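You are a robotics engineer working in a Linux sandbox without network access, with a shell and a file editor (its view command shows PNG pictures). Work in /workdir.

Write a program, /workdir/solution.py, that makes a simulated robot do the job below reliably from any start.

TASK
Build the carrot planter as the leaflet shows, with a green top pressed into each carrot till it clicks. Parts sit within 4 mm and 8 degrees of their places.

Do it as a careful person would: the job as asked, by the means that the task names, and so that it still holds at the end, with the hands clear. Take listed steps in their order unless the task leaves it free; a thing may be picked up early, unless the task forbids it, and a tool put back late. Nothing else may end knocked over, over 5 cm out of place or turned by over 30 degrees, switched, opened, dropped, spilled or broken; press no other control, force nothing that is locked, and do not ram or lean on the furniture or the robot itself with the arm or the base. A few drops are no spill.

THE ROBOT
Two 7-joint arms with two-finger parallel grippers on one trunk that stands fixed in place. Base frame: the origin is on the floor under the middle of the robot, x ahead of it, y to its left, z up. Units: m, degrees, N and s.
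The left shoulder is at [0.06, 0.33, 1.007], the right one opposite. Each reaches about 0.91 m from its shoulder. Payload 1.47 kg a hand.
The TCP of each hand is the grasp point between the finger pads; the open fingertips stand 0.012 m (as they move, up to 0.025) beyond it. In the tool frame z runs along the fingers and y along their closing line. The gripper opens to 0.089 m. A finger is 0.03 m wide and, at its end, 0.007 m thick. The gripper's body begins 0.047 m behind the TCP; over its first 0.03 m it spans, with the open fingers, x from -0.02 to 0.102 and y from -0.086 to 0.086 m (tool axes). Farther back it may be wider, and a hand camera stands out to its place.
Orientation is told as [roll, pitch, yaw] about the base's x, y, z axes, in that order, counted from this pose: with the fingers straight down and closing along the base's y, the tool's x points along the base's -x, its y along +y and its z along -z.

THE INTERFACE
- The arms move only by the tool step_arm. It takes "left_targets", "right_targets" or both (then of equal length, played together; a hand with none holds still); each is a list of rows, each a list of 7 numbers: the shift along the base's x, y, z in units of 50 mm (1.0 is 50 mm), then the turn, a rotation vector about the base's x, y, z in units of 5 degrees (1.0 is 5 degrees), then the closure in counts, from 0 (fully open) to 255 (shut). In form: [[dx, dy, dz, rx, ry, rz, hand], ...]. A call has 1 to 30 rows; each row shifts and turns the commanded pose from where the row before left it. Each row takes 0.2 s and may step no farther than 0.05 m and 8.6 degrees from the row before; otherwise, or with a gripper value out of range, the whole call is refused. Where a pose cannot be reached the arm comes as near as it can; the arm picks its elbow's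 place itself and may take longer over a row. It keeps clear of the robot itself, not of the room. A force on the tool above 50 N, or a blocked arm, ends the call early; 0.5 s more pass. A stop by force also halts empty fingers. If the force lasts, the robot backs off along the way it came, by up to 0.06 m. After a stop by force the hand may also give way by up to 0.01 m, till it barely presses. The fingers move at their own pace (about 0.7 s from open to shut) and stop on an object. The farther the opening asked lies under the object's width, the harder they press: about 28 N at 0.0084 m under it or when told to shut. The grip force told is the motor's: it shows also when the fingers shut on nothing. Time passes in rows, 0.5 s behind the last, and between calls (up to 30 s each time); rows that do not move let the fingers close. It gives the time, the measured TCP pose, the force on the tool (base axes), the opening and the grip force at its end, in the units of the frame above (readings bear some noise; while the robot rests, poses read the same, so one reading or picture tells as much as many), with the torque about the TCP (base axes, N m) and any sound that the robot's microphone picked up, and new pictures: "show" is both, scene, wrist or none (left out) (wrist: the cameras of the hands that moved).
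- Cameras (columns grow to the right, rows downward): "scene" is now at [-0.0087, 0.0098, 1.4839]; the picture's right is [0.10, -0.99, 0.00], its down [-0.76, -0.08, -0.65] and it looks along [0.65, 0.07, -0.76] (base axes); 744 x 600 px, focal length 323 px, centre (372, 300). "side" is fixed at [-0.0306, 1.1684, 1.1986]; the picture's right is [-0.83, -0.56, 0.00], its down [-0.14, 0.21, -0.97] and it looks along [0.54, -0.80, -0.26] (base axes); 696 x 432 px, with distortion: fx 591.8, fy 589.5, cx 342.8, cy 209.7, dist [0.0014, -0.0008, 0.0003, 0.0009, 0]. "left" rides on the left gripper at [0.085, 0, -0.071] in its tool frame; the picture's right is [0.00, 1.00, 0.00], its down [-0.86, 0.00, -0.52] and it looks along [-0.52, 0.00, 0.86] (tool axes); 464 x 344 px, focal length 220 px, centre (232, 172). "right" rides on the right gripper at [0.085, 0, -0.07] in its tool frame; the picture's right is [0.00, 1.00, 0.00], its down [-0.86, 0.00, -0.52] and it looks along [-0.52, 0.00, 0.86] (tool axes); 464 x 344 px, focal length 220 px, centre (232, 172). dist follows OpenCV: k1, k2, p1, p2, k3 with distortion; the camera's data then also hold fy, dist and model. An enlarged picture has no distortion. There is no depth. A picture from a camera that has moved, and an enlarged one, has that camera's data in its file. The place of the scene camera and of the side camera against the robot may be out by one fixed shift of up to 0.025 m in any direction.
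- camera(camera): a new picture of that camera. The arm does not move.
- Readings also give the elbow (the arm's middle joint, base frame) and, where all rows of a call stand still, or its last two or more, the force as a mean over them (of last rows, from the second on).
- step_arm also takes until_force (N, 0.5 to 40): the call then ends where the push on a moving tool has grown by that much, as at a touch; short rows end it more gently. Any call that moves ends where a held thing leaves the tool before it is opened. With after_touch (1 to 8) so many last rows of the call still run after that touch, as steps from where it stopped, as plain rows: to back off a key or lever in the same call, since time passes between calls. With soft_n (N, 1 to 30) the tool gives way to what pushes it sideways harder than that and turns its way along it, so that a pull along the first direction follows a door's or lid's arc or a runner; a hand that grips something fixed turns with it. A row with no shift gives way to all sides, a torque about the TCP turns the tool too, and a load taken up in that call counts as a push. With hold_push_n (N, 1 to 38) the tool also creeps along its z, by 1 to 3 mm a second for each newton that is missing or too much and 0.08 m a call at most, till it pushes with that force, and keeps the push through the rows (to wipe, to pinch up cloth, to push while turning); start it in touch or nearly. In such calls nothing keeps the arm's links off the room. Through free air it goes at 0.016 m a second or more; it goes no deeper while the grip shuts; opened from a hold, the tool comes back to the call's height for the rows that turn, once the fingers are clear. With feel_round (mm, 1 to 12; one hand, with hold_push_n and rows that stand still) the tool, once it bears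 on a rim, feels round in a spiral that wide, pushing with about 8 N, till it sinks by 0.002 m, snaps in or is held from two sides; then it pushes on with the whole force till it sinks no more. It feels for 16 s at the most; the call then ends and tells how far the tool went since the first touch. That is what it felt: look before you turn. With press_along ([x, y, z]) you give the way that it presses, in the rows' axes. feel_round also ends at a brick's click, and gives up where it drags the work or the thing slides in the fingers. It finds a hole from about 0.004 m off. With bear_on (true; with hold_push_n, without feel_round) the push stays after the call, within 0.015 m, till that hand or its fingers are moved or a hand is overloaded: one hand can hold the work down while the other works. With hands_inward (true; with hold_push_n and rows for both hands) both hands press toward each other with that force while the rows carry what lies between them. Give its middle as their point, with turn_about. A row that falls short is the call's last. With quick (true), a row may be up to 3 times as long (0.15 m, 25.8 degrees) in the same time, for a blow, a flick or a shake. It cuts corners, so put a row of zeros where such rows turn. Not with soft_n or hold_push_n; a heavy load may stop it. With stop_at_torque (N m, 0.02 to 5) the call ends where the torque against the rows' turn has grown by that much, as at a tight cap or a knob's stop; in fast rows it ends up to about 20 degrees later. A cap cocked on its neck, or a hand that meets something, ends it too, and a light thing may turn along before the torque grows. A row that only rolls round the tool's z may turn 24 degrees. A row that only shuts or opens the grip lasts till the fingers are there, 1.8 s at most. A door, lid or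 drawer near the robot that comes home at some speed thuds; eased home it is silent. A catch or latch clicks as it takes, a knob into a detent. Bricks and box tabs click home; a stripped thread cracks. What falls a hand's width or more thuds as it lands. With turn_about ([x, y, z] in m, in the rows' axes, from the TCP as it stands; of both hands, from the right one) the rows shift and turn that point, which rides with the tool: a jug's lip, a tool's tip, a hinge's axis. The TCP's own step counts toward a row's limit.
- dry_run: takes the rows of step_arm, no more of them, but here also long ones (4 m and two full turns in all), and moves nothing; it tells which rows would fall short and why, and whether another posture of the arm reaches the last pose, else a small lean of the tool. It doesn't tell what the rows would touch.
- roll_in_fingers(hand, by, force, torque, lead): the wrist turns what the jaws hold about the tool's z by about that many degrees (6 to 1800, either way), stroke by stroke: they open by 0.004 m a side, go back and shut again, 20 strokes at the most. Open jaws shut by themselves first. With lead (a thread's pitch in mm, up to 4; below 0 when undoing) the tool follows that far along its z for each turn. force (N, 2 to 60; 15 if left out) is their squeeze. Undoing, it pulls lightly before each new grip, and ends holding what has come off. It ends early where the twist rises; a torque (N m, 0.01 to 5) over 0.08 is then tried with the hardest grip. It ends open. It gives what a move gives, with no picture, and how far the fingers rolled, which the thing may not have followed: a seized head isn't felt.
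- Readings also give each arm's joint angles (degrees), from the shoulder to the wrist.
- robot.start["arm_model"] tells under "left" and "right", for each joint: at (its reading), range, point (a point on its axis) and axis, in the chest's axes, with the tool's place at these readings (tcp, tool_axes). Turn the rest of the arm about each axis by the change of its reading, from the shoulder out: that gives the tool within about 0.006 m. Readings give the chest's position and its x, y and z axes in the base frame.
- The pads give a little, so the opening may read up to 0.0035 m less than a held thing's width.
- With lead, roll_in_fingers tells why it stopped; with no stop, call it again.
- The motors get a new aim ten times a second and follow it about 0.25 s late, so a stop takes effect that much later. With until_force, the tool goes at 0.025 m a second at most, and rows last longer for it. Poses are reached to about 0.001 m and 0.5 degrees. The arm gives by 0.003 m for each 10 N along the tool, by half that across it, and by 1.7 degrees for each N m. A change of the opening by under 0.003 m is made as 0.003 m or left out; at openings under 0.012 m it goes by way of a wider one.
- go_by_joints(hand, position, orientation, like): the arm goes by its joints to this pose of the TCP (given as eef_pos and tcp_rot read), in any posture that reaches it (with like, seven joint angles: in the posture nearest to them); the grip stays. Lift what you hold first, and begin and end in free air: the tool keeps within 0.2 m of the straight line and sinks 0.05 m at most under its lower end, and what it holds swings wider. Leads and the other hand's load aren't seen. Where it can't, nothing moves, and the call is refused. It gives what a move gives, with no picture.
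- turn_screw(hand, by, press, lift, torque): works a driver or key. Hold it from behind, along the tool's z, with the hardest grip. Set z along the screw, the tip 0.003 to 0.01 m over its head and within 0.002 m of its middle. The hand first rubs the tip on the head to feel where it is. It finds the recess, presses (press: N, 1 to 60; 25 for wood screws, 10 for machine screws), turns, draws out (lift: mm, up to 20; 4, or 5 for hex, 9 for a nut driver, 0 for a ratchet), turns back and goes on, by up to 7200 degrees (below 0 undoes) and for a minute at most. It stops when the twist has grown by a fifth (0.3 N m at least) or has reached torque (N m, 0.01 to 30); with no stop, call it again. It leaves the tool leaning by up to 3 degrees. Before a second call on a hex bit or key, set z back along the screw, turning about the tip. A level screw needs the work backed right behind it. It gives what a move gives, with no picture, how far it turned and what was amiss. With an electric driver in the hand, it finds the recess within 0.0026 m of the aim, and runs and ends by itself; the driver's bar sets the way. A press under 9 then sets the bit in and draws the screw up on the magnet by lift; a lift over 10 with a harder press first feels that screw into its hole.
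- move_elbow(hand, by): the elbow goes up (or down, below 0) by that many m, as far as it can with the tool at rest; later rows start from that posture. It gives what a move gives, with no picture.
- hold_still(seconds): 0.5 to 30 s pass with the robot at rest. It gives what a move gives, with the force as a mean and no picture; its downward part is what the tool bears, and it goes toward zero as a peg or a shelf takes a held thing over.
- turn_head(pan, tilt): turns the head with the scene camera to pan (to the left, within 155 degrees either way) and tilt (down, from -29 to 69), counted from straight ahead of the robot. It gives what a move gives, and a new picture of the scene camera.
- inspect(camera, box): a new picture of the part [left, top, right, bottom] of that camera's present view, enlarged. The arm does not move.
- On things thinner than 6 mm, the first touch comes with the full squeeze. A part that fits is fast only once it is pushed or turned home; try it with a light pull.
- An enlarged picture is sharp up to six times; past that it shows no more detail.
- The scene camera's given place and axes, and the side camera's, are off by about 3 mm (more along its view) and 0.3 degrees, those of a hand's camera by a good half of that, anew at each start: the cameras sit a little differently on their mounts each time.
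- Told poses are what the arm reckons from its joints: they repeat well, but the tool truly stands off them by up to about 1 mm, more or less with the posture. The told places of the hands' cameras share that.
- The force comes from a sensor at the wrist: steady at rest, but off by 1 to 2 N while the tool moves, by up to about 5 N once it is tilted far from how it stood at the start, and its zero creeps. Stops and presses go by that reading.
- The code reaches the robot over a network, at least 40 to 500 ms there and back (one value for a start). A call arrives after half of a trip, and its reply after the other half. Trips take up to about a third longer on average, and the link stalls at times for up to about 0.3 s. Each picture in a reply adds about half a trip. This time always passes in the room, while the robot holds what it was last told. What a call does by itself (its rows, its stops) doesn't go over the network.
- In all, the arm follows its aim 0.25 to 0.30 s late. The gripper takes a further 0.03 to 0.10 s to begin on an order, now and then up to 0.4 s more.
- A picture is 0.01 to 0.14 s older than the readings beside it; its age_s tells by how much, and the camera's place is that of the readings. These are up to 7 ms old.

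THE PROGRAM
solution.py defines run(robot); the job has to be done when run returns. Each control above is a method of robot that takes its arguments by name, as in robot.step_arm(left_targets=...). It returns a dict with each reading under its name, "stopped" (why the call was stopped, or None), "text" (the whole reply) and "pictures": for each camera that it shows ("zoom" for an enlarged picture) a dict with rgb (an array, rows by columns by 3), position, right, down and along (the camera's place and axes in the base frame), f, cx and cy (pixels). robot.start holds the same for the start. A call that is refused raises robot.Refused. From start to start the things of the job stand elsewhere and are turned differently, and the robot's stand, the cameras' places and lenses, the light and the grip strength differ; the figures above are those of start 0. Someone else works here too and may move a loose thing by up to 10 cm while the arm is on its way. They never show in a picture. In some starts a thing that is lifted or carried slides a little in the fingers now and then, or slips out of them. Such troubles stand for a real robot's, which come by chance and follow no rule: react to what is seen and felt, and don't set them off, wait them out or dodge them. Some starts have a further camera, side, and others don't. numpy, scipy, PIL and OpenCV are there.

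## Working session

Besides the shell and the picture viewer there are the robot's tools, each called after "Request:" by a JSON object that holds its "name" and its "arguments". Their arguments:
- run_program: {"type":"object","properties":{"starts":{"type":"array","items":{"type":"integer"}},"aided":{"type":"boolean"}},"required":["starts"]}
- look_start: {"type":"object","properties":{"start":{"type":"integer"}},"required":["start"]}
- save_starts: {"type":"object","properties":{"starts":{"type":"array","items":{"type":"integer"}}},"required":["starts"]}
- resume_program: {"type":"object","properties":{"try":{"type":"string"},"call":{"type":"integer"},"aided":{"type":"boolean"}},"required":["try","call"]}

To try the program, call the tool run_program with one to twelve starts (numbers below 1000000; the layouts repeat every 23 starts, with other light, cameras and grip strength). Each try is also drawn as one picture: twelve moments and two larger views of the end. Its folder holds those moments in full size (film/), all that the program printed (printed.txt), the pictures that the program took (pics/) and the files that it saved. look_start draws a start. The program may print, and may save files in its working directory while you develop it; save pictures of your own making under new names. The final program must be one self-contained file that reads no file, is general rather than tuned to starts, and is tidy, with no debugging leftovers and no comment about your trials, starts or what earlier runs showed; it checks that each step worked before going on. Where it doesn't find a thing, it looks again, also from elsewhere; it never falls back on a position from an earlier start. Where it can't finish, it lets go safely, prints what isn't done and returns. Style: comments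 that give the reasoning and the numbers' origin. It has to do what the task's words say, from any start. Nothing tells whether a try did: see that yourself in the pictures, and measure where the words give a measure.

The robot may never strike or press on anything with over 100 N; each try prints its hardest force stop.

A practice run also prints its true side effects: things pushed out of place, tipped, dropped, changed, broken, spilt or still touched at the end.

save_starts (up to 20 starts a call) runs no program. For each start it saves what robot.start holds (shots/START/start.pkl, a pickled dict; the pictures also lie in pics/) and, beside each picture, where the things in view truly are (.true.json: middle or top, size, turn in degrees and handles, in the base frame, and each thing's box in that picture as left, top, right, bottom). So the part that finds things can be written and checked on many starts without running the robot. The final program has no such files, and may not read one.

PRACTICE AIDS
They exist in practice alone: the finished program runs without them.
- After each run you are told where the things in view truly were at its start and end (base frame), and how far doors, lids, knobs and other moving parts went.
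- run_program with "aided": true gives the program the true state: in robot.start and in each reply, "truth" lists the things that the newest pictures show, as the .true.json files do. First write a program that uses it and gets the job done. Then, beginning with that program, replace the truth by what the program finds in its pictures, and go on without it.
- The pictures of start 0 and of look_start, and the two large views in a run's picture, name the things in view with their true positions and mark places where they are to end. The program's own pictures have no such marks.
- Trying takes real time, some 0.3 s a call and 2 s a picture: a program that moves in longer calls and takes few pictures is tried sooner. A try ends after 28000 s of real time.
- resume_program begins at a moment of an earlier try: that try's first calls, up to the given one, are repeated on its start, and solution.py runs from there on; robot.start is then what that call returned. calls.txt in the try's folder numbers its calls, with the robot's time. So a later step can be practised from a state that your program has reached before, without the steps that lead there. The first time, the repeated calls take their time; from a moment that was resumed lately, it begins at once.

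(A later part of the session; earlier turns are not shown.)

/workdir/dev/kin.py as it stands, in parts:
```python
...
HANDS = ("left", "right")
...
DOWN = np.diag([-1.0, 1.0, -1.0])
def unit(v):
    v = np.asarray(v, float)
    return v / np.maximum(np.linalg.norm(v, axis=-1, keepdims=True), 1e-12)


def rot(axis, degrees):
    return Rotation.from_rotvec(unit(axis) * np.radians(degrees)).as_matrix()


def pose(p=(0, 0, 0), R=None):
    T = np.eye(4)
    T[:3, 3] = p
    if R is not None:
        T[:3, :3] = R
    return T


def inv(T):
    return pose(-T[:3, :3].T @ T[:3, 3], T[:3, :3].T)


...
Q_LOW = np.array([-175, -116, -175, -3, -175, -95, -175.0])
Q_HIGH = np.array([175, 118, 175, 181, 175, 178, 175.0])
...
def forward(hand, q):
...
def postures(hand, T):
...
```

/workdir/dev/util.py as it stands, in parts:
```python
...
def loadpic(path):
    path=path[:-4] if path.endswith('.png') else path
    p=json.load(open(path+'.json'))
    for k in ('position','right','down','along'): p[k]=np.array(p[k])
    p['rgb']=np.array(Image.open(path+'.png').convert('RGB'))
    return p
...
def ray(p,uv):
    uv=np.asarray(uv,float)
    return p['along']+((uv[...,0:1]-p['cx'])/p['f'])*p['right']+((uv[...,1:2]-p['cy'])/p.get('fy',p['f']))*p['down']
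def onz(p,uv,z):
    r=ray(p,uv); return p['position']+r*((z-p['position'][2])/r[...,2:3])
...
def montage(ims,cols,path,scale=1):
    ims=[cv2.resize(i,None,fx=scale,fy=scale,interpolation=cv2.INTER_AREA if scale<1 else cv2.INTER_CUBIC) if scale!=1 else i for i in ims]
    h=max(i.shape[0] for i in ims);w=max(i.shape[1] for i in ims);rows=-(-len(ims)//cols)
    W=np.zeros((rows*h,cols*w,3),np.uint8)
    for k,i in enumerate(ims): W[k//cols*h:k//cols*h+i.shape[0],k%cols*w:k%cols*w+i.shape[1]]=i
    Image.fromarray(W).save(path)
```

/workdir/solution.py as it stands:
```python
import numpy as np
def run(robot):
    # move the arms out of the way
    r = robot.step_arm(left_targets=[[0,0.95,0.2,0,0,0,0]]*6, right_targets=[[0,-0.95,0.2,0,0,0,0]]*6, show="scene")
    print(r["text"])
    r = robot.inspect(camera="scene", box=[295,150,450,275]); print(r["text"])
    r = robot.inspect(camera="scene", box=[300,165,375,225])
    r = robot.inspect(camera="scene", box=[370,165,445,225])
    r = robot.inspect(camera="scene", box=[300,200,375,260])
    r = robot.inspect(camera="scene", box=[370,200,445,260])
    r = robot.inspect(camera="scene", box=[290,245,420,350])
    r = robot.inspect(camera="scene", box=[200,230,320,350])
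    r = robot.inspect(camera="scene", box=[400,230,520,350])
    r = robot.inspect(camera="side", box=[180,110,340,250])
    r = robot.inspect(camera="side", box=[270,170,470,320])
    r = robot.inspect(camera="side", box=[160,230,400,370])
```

View /workdir/pics/m1.png

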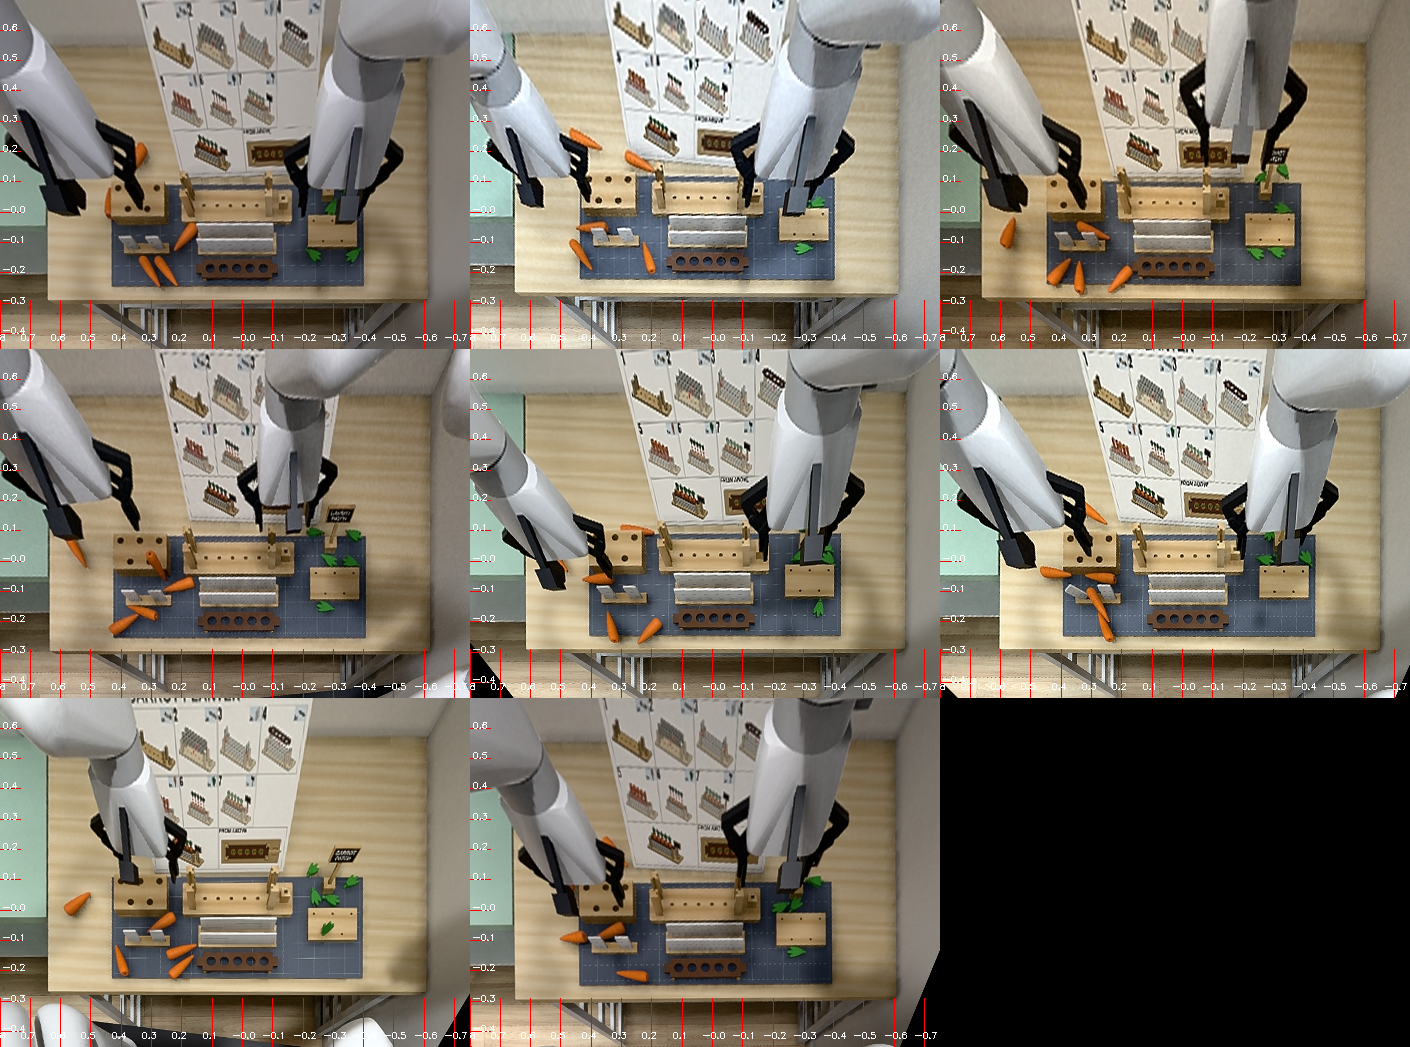

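```bash
cd /workdir; cat > dev/explore_base.py <<'EOF'
import pickle, time
CAM = pose([0.085, 0, -0.0705], np.array([[0, 1, 0], [-0.857, 0, -0.515], [-0.515, 0, 0.857]]).T)
class Bot:
    def __init__(s, robot):
        s.robot, s.r, s.log = robot, robot.start, []
        s.grip = {h: 0 for h in HANDS}
        s.cmd = {h: s.T(h) for h in HANDS}
        s.log.append(("start", {}, {k: v for k, v in s.r.items() if k != "pictures"}))
    def call(s, name, **kw):
        t = time.time()
        r = getattr(s.robot, name)(**kw)
        s.log.append((name, kw, {k: v for k, v in r.items() if k != "pictures"}, time.time() - t))
        if "left_eef_pos" in r: s.r = r
        if r.get("stopped"): print("STOP", len(s.log) - 1, name, r["stopped"])
        return r
    def save(s): pickle.dump(s.log, open("log.pkl", "wb"))
    def T(s, h): return pose(s.r[h + "_eef_pos"], Rotation.from_euler("xyz", s.r[h + "_tcp_rot"], degrees=True).as_matrix() @ DOWN)
    def q(s, h): return np.array(s.r[h + "_joint angles"])
    def best(s, h, T):
        Q = postures(h, T)
        if not len(Q): return 1e9, None
        _, e, w, R3, R4, R6 = forward(h, Q)
        c = -e[:, 2] * 10 + np.abs(Q - s.q(h)).sum(1) / 400 + np.maximum(0, 15 - np.minimum(Q - Q_LOW, Q_HIGH - Q)).sum(1) / 10 + np.maximum(0, 40 - Q[:, 3]) / 10
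        if h == "right": c += np.maximum(0, -0.33 - e[:, 1]) * 20
        i = c.argmin(); return c[i], Q[i]
    def go(s, h, Ts):
        c, q = min((s.best(h, T) for T in Ts), key=lambda a: a[0])
        if q is None: print("unreachable"); return False
        T = forward(h, q)[0]
        try:
            r = s.call("go_by_joints", hand=h, position=T[:3, 3].tolist(), orientation=Rotation.from_matrix(T[:3, :3] @ DOWN).as_euler("xyz", degrees=True).tolist(), like=q.tolist())
        except s.robot.Refused as e:
            print("refused", e, q.round(), s.q(h)); return False
        s.cmd[h] = T
        print(len(s.log) - 1, h, "t", r["t"], "q", q.round(1), "dq", (s.q(h) - q).round(1), "dp", ((s.T(h) - T)[:3, 3] * 1000).round(1), "real", round(s.log[-1][3], 1))
        return True
    def look(s, h, eye, at, rolls=range(0, 360, 30), aim=(0, -0.25, 1)):
        d = unit(np.subtract(at, eye))
        R0 = Rotation.align_vectors([d], [unit(aim)])[0].as_matrix()
        Ts = [pose(eye, rot(d, a) @ R0) @ inv(CAM) for a in rolls]
        for T in Ts: T[:3, :3] = Rotation.from_matrix(T[:3, :3]).as_matrix()
        Ts = [T for T in Ts if T[2, 2] < -0.5 and T[0, 2] > -0.2]
        return s.go(h, Ts)
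    def line(s, h, T, step=0.04, **kw):
        d = T[:3, 3] - s.cmd[h][:3, 3]; w = Rotation.from_matrix(T[:3, :3] @ s.cmd[h][:3, :3].T).as_rotvec(degrees=True)
        n = int(max(1, np.ceil(np.linalg.norm(d) / step), np.ceil(np.linalg.norm(w) / 7)))
        r = s.call("step_arm", **{h + "_targets": [[*(d / n / 0.05).tolist(), *(w / n / 5).tolist(), s.grip[h]]] * n}, **kw)
        s.cmd[h] = s.T(h) if r["stopped"] else T.copy()
        return r
    def jaws(s, h, c):
        s.grip[h] = c
        return s.call("step_arm", **{h + "_targets": [[0, 0, 0, 0, 0, 0, c]]})
EOF
cat > dev/t1.py <<'EOF'
def run(robot):
    import os
    print(os.getcwd(), os.listdir("."))
    np.set_printoptions(suppress=True, linewidth=200)
    b = Bot(robot)
    K = np.array([0.626, 0.027, 0.748])
    print(robot.start["truth"][:1] if "truth" in robot.start else None)
    try:
        for h, eye, at in [
            ("left", (-0.10, 0.12, 0.24), (0, 0.09, 0.03)), ("left", (-0.02, 0.0, 0.25), (0, 0.11, 0.04)), ("left", (-0.03, 0.24, 0.24), (0, 0.11, 0.04)),
            ("left", (-0.2, 0.1, 0.22), (-0.15, 0.08, 0.02)), ("left", (-0.12, 0.2, 0.22), (-0.15, 0.08, 0.02)),
            ("left", (-0.15, 0.3, 0.22), (-0.06, 0.3, 0.02)), ("left", (0.0, 0.42, 0.22), (-0.04, 0.3, 0.02)), ("left", (0.05, 0.5, 0.3), (0.2, 0.15, 0.05)),
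            ("left", (-0.2, 0.45, 0.36), (-0.05, 0.3, 0.0)),
            ("right", (-0.10, -0.12, 0.24), (0, -0.10, 0.03)), ("right", (-0.02, 0.0, 0.25), (0, -0.12, 0.04)), ("right", (-0.05, -0.2, 0.27), (0, -0.12, 0.04)),
            ("right", (-0.2, -0.1, 0.22), (-0.15, -0.08, 0.02)), ("right", (-0.12, -0.2, 0.22), (-0.15, -0.08, 0.02)),
            ("right", (-0.15, -0.28, 0.24), (-0.02, -0.3, 0.02)), ("right", (-0.02, -0.36, 0.28), (-0.02, -0.3, 0.02)),
            ("right", (-0.3, -0.4, 0.36), (-0.05, -0.2, 0.0))]:
            if b.look(h, K + eye, K + at):
                b.call("camera", camera=h)
                for x0, y0 in ((124, 37), (232, 37), (124, 117), (232, 117)):
                    b.call("inspect", camera=h, box=[x0, y0, x0 + 108, y0 + 80])
        print(b.r["text"])
        b.call("camera", camera="scene")
        for x0 in (200, 340, 480):
            b.call("inspect", camera="scene", box=[x0, 245, x0 + 150, 366])
        print([(l[0], round(l[3], 1)) for l in b.log[-12:]])
    finally:
        b.save()
EOF
cat dev/kin.py dev/explore_base.py dev/t1.py > solution.py
```

```text
(no output)
```

Request:
{"name": "run_program", "arguments": {"starts": [7], "aided": true}}

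```text
start 7: the program ran to its end; ended at 72 s after 106 calls; force stops 0; side effects: none; picture: runs/004_start7/film.png
truly, at the start (base frame, m): long side panel middle [0.536, 0.027, 0.775], turned -90.0 degrees; short end panel middle [0.497, 0.277, 0.775], turned -90.0 degrees; long side panel middle [0.49, 0.027, 0.775], turned -90.0 degrees; short end panel middle [0.497, 0.357, 0.775], turned -90.0 degrees; soil board middle [0.426, 0.027, 0.764], turned -90.0 degrees; wooden carrot middle [0.691, 0.461, 0.752], turned 67.0 degrees; wooden carrot middle [0.541, 0.331, 0.76], turned 18.0 degrees; wooden carrot middle [0.801, 0.311, 0.752], turned -51.0 degrees; wooden carrot middle [0.408, 0.26, 0.76], turned -12.0 degrees; wooden carrot middle [0.529, 0.452, 0.757], turned -10.0 degrees; garden sign middle [0.673, -0.263, 0.811], turned -90.0 degrees; carrot top middle [0.624, -0.215, 0.754], turned -154.0 degrees; carrot top middle [0.63, -0.261, 0.754], turned 51.0 degrees; carrot top middle [0.75, -0.266, 0.746], turned 105.0 degrees; carrot top middle [0.709, -0.324, 0.754], turned -4.0 degrees; carrot top middle [0.481, -0.265, 0.754], turned 180.0 degrees
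truly, at the end (base frame, m): long side panel middle [0.536, 0.027, 0.775], turned -90.0 degrees; short end panel middle [0.497, 0.277, 0.775], turned -90.0 degrees; long side panel middle [0.49, 0.027, 0.775], turned -90.0 degrees; short end panel middle [0.497, 0.357, 0.775], turned -90.0 degrees; soil board middle [0.426, 0.027, 0.764], turned -90.0 degrees; wooden carrot middle [0.691, 0.461, 0.752], turned 67.0 degrees; wooden carrot middle [0.541, 0.331, 0.76], turned 18.0 degrees; wooden carrot middle [0.801, 0.311, 0.752], turned -51.0 degrees; wooden carrot middle [0.408, 0.26, 0.76], turned -12.0 degrees; wooden carrot middle [0.529, 0.452, 0.757], turned -10.0 degrees; garden sign middle [0.673, -0.263, 0.811], turned -90.0 degrees; carrot top middle [0.624, -0.215, 0.754], turned -154.0 degrees; carrot top middle [0.63, -0.261, 0.754], turned 51.0 degrees; carrot top middle [0.75, -0.266, 0.746], turned 105.0 degrees; carrot top middle [0.709, -0.324, 0.754], turned -4.0 degrees; carrot top middle [0.481, -0.265, 0.754], turned 180.0 degrees
-10.   -24.2  152.3   67.5   16.3 -134. ] dq [-0.3  0.1  0.4 -0.1 -0.1 -0.1  0.1] dp [0.2 0.2 0.2] real 1.2
37 left t 27.1 q [  6.3  12.8 -27.8 116.3  40.6  63.1 -35. ] dq [ 1.9  0.3 -2.1 -0.   0.5  0.4 -0.3] dp [ 0.  -0.  -0.2] real 1.3
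43 left t 30.3 q [  1.   14.6 -27.7 107.1  70.1  62.7 -15.5] dq [ 0.9  0.3 -1.1 -0.2  0.2  0.4  0. ] dp [-0.1 -0.  -0.4] real 0.8
49 left t 34.9 q [ -14.1  -14.5  -30.3  134.4   43.5   68.5 -122. ] dq [ 1.6 -0.5 -1.4  0.2 -0.5 -0.5  0.4] dp [-0.4  0.1 -0. ] real 1.4
55 right t 38.6 q [  29.9    8.8  -12.9  124.5   37.1   27.4 -128.5] dq [-1.   0.1  0.9 -0.1 -0.3  0.2  0. ] dp [-0.2 -0.3 -0.6] real 0.9
61 right t 43.7 q [ 46.1  19.7 -10.9 100.6 -24.6  58.4   2. ] dq [-0.6 -0.   0.7 -0.  -0.3 -0.1  0.2] dp [ 0.5 -0.4 -0. ] real 1.5
67 right t 47.2 q [ 42.6  -2.7 -19.4 141.2   4.2   9.8  36.5] dq [-6.   0.   6.   0.2  0.9 -0.2 -0.5] dp [-0.5 -0.6 -0.3] real 0.9
73 right t 51.1 q [ 24.3 -10.1   1.7 158.  -64.1   0.2  62. ] dq [-0.8 -0.1  0.9  0.1  0.2 -0.   0.2] dp [-0.1  0.4  0.4] real 1.0
79 right t 55.4 q [ 30.8  -6.5  -4.4 137.6  23.8  37.9  53. ] dq [ 0.5  0.  -0.3 -0.1 -0.3  0.   0.2] dp [ 0.1 -0.2  0.6] real 1.2
85 right t 59.8 q [ 25.4  -4.7   0.  144.3 -72.8  35.4 152. ] dq [-7.6 -0.1  7.2  0.2  0.1 -0.9  0.1] dp [-0.  -0.3 -0.7] real 1.3
91 right t 64.6 q [ 13.7  -3.3  -9.1 129.2   4.   39.1  33.5] dq [ 0.5 -0.  -0.5  0.1 -0.1 -0.1 -0.2] dp [-0.1 -0.6  0.3] real 1.4
97 right t 69.5 q [-19.4 -26.9  -4.7 133.3  33.9  74.8 159.5] dq [ 0.2  0.  -0.2  0.   0.   0.1  0. ] dp [-0.4 -0.2  0. ] real 1.5
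t: 69.5
left_eef_pos: [0.432, 0.489, 0.9984]
left_tcp_rot: [-8.9, 46.4, 118.0]
left_ft_force: [0.0, 0.0, -0.2]
left_moment: [-0.02, -0.03, 0.0]
left_opening: 0.0887
left_gripper_force: 0.1
left_joint angles: [-12.4, -14.9, -31.7, 134.5, 43.0, 68.0, -121.5]
left_elbow: [0.0229, 0.3501, 1.302]
right_eef_pos: [0.4246, -0.3588, 1.0614]
right_tcp_rot: [34.1, -7.6, -14.9]
right_ft_force: [-0.6, 0.3, 0.0]
right_moment: [-0.04, -0.08, -0.05]
right_opening: 0.0887
right_gripper_force: 0.0
right_joint angles: [-19.2, -26.9, -4.9, 133.3, 33.9, 74.9, 159.5]
right_elbow: [-0.023, -0.306, 1.2922]
chest position: [0.0, -0.0001, 1.007]
chest axes: [[1.0, 0.0, 0.0], [0.0, 1.0, 0.0], [0.0, 0.0, 1.0]]
head pan, tilt: [9.3, 51.4]
[('inspect', 0.3), ('inspect', 0.3), ('go_by_joints', 1.5), ('camera', 0.4), ('inspect', 0.3), ('inspect', 0.3), ('inspect', 0.3), ('inspect', 0.3), ('camera', 0.5), ('inspect', 0.5), ('inspect', 0.5), ('inspect', 0.5)]
```

```bash
cd /workdir; head -c 1500 runs/004_start7/printed.txt; ls runs/004_start7; ls runs/004_start7/pics | wc -l; ls runs/004_start7/pics | head -20;  cat runs/004_start7/pics/003_zoom.json; cd dev; python3 - <<'EOF'
from util import *
fs=[f for f in sorted(glob.glob('../runs/004_start7/pics/*.png')) if ('left' in f or 'right' in f) and '000' not in f]
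print(fs)
montage([loadpic(f)['rgb'] for f in fs[:9]],3,'../pics/m1.png')
montage([loadpic(f)['rgb'] for f in fs[9:]],3,'../pics/m2.png')
EOF
```

```text
/workdir/runs/004_start7 ['.link', 'solution.py', 'printed.txt', 'pics']
[{'name': 'long side panel', 'centre': [0.536, 0.027, 0.775], 'size': [0.232, 0.006, 0.054], 'yaw': -90.0, 'tilt': 0, 'foot_top_z': [0.748, 0.802]}]
1 left t 2.1 q [  38.9    8.1  -29.   126.    47.6   32.2 -141.5] dq [ 1.   0.2 -1.2 -0.1  0.5  0.4 -0.2] dp [ 0.4  0.6 -0.2] real 1.0
7 left t 6.7 q [ 48.4  18.7 -24.7 101.5  -8.6  56.8 -42.5] dq [-1.3 -0.1  1.5 -0.3 -0.6  0.4  0.3] dp [-0.  -0.3  0.6] real 1.4
13 left t 10.7 q [ 26.5  -1.6 -14.3 137.3  55.9  23.5 -12.5] dq [ 8.  -0.2 -7.9  0.2  0.  -0.3 -0.1] dp [-0.5  0.3  0.4] real 1.1
19 left t 14.9 q [ 34.3 -13.4 -13.9 156.1  42.5  17.5 -99.5] dq [ 2.1 -0.2 -2.1  0.2 -1.5 -0.5  1.3] dp [-0.5 -0.1 -0.2] real 1.1
25 left t 18.4 q [ 30.9 -13.1 -24.6 150.6  50.7  38.5 -48.5] dq [-1.4  0.2  1.4 -0.1  0.7  0.2 -0.2] dp [ 0.3 -0.3 -0.1] real 1.0
31 left t 22.7 q [  16.4  -10.   -24.2  152.3   67.5   16.3 -134. ] dq [-0.3  0.1  0.4 -0.1 -0.1 -0.1  0.1] dp [0.2 0.2 0.2] real 1.2
37 left t 27.1 q [  6.3  12.8 -27.8 116.3  40.6  63.1 -35. ] dq [ 1.9  0.3 -2.1 -0.   0.5  0.4 -0.3] dp [ 0.  -0.  -0.2] real 1.3
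43 left t 30.3 q [  1.   14.6 -27.7 107.1  70.1  62.7 -15.5] dq [ 0.9  0.3 -1.1 -0.2  0.2  0.4  0. ] dp [-0.1 -0.  -0.4] real 0.8
49 left t 34.9 q [ -14.1  -14.5  -30.3  134.4   43.5   68.5 -122. ] dq [ 1.6 -0.5 -1.4  0.2 -0.5 -0.5  0.4] dp [-0.4  0.1 -0. ] real 1.4
55 right t 38.6 q [  29.9    8.8  -12.9  124.5   37.1   27.4 -128.5] dq [-1.   0.1  0.9 -0.1 -calls.txt
film
film.png
log.pkl
pics
printed.txt
solution.py
186
000_left.json
000_left.png
000_right.json
000_right.png
000_scene.json
000_scene.png
000_side.json
000_side.png
002_left.json
002_left.png
003_zoom.json
003_zoom.png
004_zoom.json
004_zoom.png
005_zoom.json
005_zoom.png
006_zoom.json
006_zoom.png
009_left.json
009_left.png
{"position": [0.5267, 0.148, 0.989], "right": [-0.8372, 0.3191, -0.4441], "down": [0.2284, 0.9419, 0.2462], "along": [0.4968, 0.1047, -0.8615], "f": 944.4, "cx": 464.0, "cy": 580.1, "age_s": 0.094}['../runs/004_start7/pics/002_left.png', '../runs/004_start7/pics/009_left.png', '../runs/004_start7/pics/015_left.png', '../runs/004_start7/pics/022_left.png', '../runs/004_start7/pics/029_left.png', '../runs/004_start7/pics/035_left.png', '../runs/004_start7/pics/042_left.png', '../runs/004_start7/pics/049_left.png', '../runs/004_start7/pics/056_left.png', '../runs/004_start7/pics/062_right.png', '../runs/004_start7/pics/069_right.png', '../runs/004_start7/pics/076_right.png', '../runs/004_start7/pics/083_right.png', '../runs/004_start7/pics/089_right.png', '../runs/004_start7/pics/096_right.png', '../runs/004_start7/pics/103_right.png', '../runs/004_start7/pics/110_right.png']
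```

View /workdir/pics/m1.png

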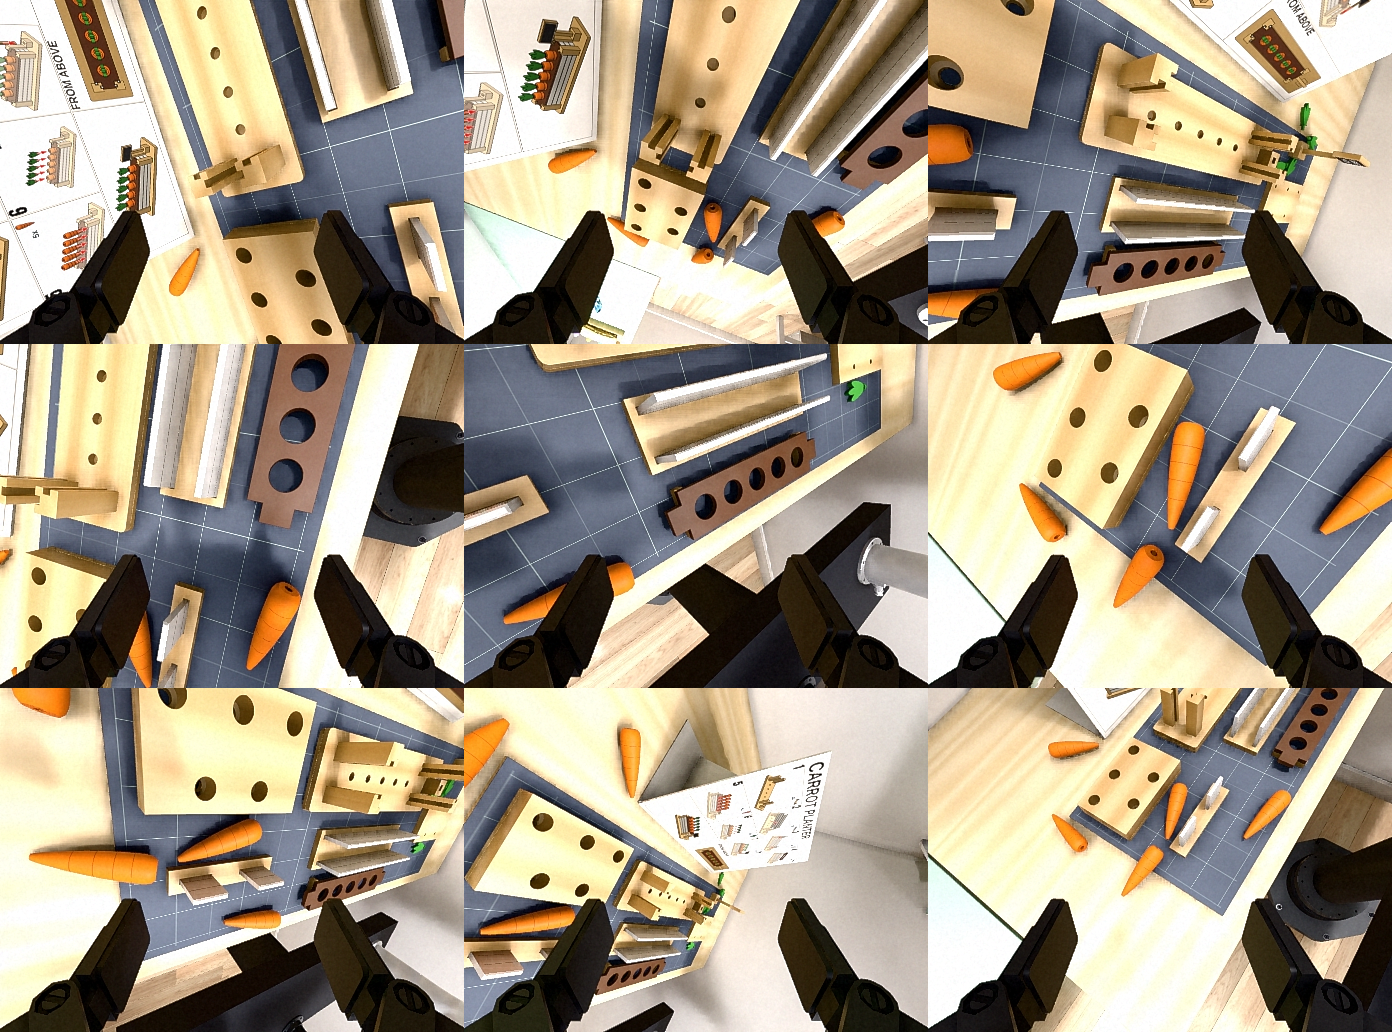

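View /workdir/pics/m2.png

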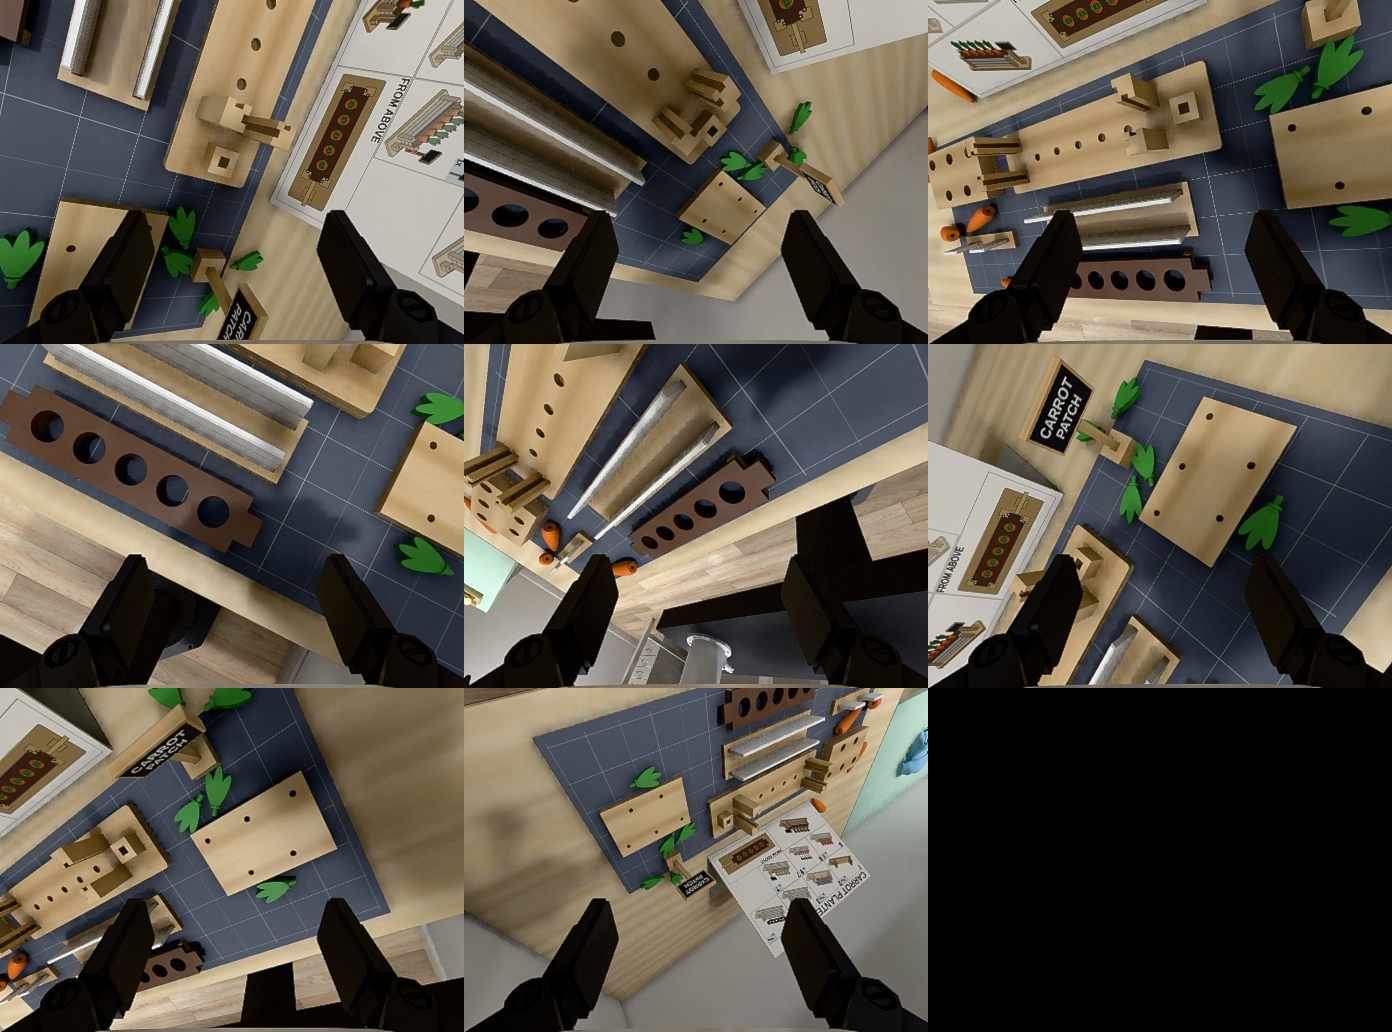

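```bash
cd /workdir/dev; python3 - <<'EOF'
from util import *
fs=sorted(glob.glob('../runs/004_start7/pics/*.png'))
groups=[]
for f in fs[4:]:
    if 'zoom' in f: groups[-1].append(f)
    else: groups.append([f])
pickle.dump(groups,open('groups7.pkl','wb'))
def quad(g):
    I=[loadpic(f)['rgb'] for f in g[1:5]]
    return np.vstack([np.hstack(I[:2]),np.hstack(I[2:])])
montage([quad(groups[9]),quad(groups[11]),quad(groups[10]),quad(groups[14])],2,'../pics/m1.png',0.8)
EOF
```

```text
(no output)
```

View /workdir/pics/m1.png

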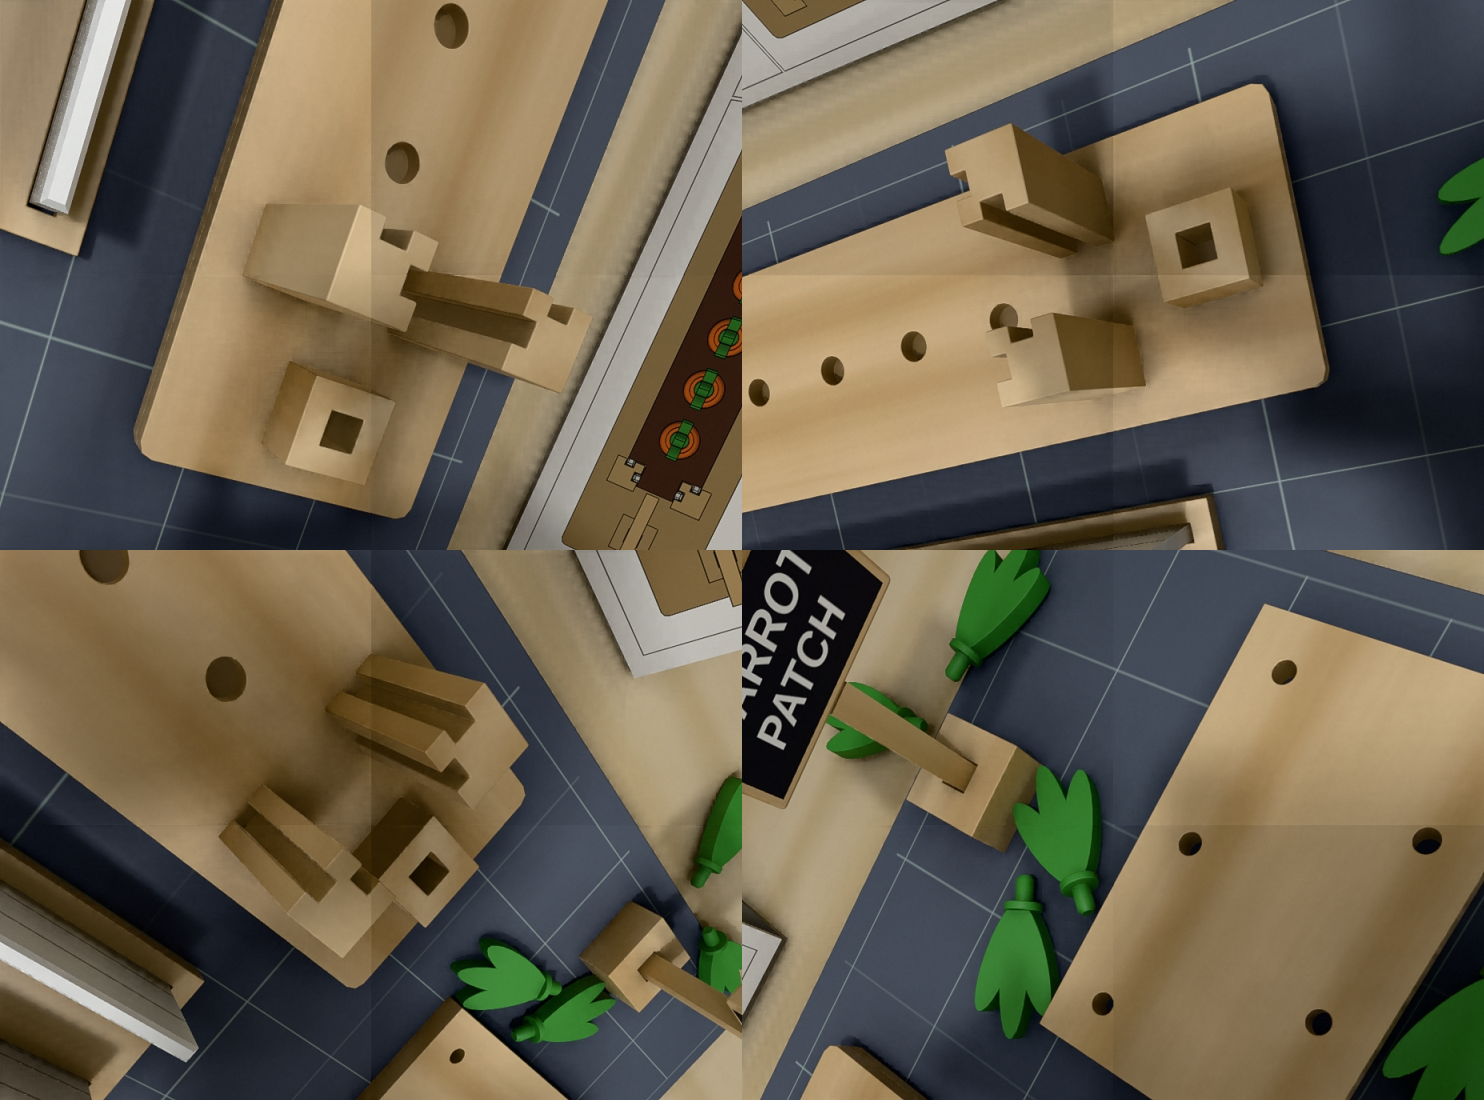

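```bash
cd /workdir/dev; cat >> util.py <<'EOF'
def tri(obs):
    A=np.zeros((3,3));b=np.zeros(3)
    for p,uv in obs:
        d=unit(ray(p,uv));M=np.eye(3)-np.outer(d,d);A+=M;b+=M@p['position']
    X=np.linalg.solve(A,b)
    return X,max(np.linalg.norm(np.cross(X-p['position'],unit(ray(p,uv)))) for p,uv in obs)
def gridded(im,xr,yr,mm,step):
    im=im.copy()
    for y in np.arange(np.ceil(yr[0]/step)*step,yr[1],step):
        u=int(round((yr[1]-y)*1000/mm)); cv2.line(im,(u,0),(u,8),(255,0,0),1); im[::6,min(u,im.shape[1]-1)]=(255,0,0); cv2.putText(im,f'{y*1000:.0f}',(u-10,20),0,0.35,(255,0,255))
    for x in np.arange(np.ceil(xr[0]/step)*step,xr[1],step):
        v=int(round((xr[1]-x)*1000/mm)); im[min(v,im.shape[0]-1),::6]=(255,0,0); cv2.putText(im,f'{x*1000:.0f}',(2,v),0,0.35,(255,0,255))
    return im
EOF
python3 - <<'EOF'
from util import *
G=pickle.load(open('groups7.pkl','rb')); P=[loadpic(g[0]) for g in G]
K=np.array([0.626,0.027,0.748])
def m(u,v): return (124+(u%742.4)/0.8/4.296,37+(v%550.4)/0.8/4.3)
for n,a,b in [('post fl',(359,205),(1002,406)),('post fr',(331,300),(1070,390)),('post br',(407,333),(1054,313)),('post bl',(438,236),(986,334)),('bpost bl',(591,309),(945,150)),('bpost br',(564,391),(1011,124)),('bpost fr',(511,376),(1035,200)),
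  ('sock',(316,374),(1164,304)),('sock',(395,401),(1146,213)),('sock',(365,485),(1230,187)),('sock',(286,463),(1249,283)),('hole',(402,162),(1003,317)),('hole',(451,26),(913,346)),('base',(140,458),(1331,385)),('base',(408,521),(1268,79))]:
    X,e=tri([(P[9],m(*a)),(P[11],m(*b))]); print(n,((X-K)*1000).round(1),round(e*1000,1))
def f(u,v): return (u%464,v%344)
for n,obs in [('topblock',[(14,f(1139,520)),(15,f(190,836))]),('topblock',[(14,f(1205,397)),(15,f(304,771))]),('topblock',[(14,f(1297,427)),(15,f(337,848))]),('topblock',[(14,f(1211,566)),(15,f(226,896))]),
 ('tbhole',[(14,f(1209,416)),(15,f(292,793))]),('tbhole',[(14,f(1182,466)),(15,f(247,819))]),('tbhole',[(14,f(1156,513)),(15,f(207,842))]),('tbhole',[(14,f(1251,465)),(15,f(293,853))]),('tbhole',[(14,f(1219,518)),(15,f(249,873))]),
 ('cblock',[(5,f(1186,369)),(6,f(294,812)),(8,f(1189,767))]),('cblock',[(5,f(1106,528)),(6,f(145,815)),(8,f(1134,850))]),('cblock',[(5,f(1029,470)),(8,f(1075,805))]),
 ('cbhole',[(5,f(1138,416)),(6,f(259,790)),(8,f(1152,777))]),('cbhole',[(5,f(1108,472)),(6,f(205,788)),(8,f(1131,806))]),('cbhole',[(5,f(1054,469)),(6,f(177,699)),(8,f(1093,803))]),('cbhole',[(5,f(1077,417)),(6,f(243,711)),(8,f(1113,775))]),('cbhole',[(5,f(1102,361)),(6,f(294,724)),(8,f(1132,750))]),
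 ('srack',[(5,f(1295,420)),(6,f(271,879)),(8,f(1236,785))]),('srack',[(5,f(1202,560)),(6,f(168,896)),(8,f(1189,857))]),('srack',[(5,f(1175,545)),(6,f(167,869))]),
 ('lrack',[(4,f(650,474)),(3,f(223,507))]),('lrack',[(4,f(622,402)),(2,f(1104,181))]),
 ('leaf bl',[(7,f(639,802)),(0,f(192,229)),(1,f(596,141))]),('leaf br',[(9,f(271,203)),(10,f(773,73)),(14,f(1039,488))]),('leaf tl',[(7,f(832,751)),(16,f(870,876))]),('leaf tr',[(7,f(806,868)),(16,f(776,957))]),
 ('mat',[(16,f(533,737)),(15,f(390,913))]),('mat',[(14,f(1143,361)),(16,f(628,894))]),('mat',[(8,f(1225,915)),(1,f(766,277))]),
 ('sstand',[(14,m(1019,745)),(10,m(667,926))]),('sstand',[(14,m(975,836)),(10,m(617,985))]),('sstand',[(14,m(906,799)),(10,m(581,957))]),('sstand',[(14,m(957,776)),(10,m(650,968))]),
 ]:
    X,e=tri([(P[i],uv) for i,uv in obs]); print(n,((X-K)*1000).round(1),round(e*1000,1))
print((onz(P[7],[f(639,802),f(676,727),f(700,745)],0.742)-K)*1000)
montage([loadpic(f)['rgb'] for f in G[-1]],2,'../pics/m1.png')
EOF
```

```text
post fl [-35.1 -95.3  85.1] 2.5
post fr [ -34.7 -116.3   85.7] 3.3
post br [ -14.3 -116.7   85.9] 3.0
post bl [-14.3 -94.1  83.8] 3.0
bpost bl [ 38.  -92.9  81.4] 2.5
bpost br [  36.6 -115.5   84.9] 3.0
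bpost fr [  15.6 -117.8   87.5] 4.1
sock [ -13.1 -134.9   43.6] 2.8
sock [  15.3 -134.8   41.8] 2.5
sock [  14.3 -161.8   44.2] 2.8
sock [ -13.8 -161.5   45.7] 3.3
hole [  1.7 -66.8  18.8] 2.1
hole [  0.2 -27.3  22. ] 2.1
base [ -47.4 -176.1   22.1] 3.4
base [  49.6 -175.6   20.3] 3.3
topblock [ -28.3 -227.     8.5] 0.1
topblock [ -28.4 -385.2    8.2] 1.8
topblock [-127.1 -383.8    8.1] 0.4
topblock [-126.2 -229.    12.8] 1.7
tbhole [ -43.8 -365.6   10. ] 0.1
tbhole [ -44.9 -306.    10.8] 0.3
tbhole [ -45.8 -245.9   13.5] 0.0
tbhole [-109.2 -336.    10.5] 0.3
tbhole [-108.9 -275.1   13.2] 1.0
cblock [-51.  221.3  28.2] 12.7
cblock [-53.8 392.5  15.6] 15.2
cblock [ 72.8 390.3  28.8] 4.6
cbhole [-22.8 277.3  32.6] 1.4
cbhole [-23.1 339.   32.6] 3.8
cbhole [ 35.8 368.6  37. ] 5.5
cbhole [ 40.2 308.4  34. ] 2.4
cbhole [ 40.7 249.3  34.5] 2.2
srack [-146.7  217.    18.3] 6.6
srack [-147.7  361.7    7.9] 3.3
srack [-114.   364.8    7.6] 0.5
lrack [-146.9  126.6    4.6] 0.7
lrack [-83.8 137.1  18. ] 5.3
leaf bl [140.5 227.9  -2.6] 7.7
leaf br [ 115.5 -184.8   19.7] 14.9
leaf tl [289.6 221.4 256.3] 0.7
leaf tr [ 245.6 -199.1  260.4] 0.4
mat [-240.8 -407.9    2.1] 1.1
mat [  91.4 -409.8   -6.1] 0.7
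mat [-242.1  409.5    5.8] 3.6
sstand [  69.5 -317.5  -16.3] 10.7
sstand [  26.7 -275.4   25.5] 4.3
sstand [  38.2 -266.9   25.3] 15.1
sstand [  45.7 -290.1   22.7] 2.2
[[140.6924 229.3729  -6.    ]
 [295.4668 237.7105  -6.    ]
 [328.3943 158.1792  -6.    ]]
```

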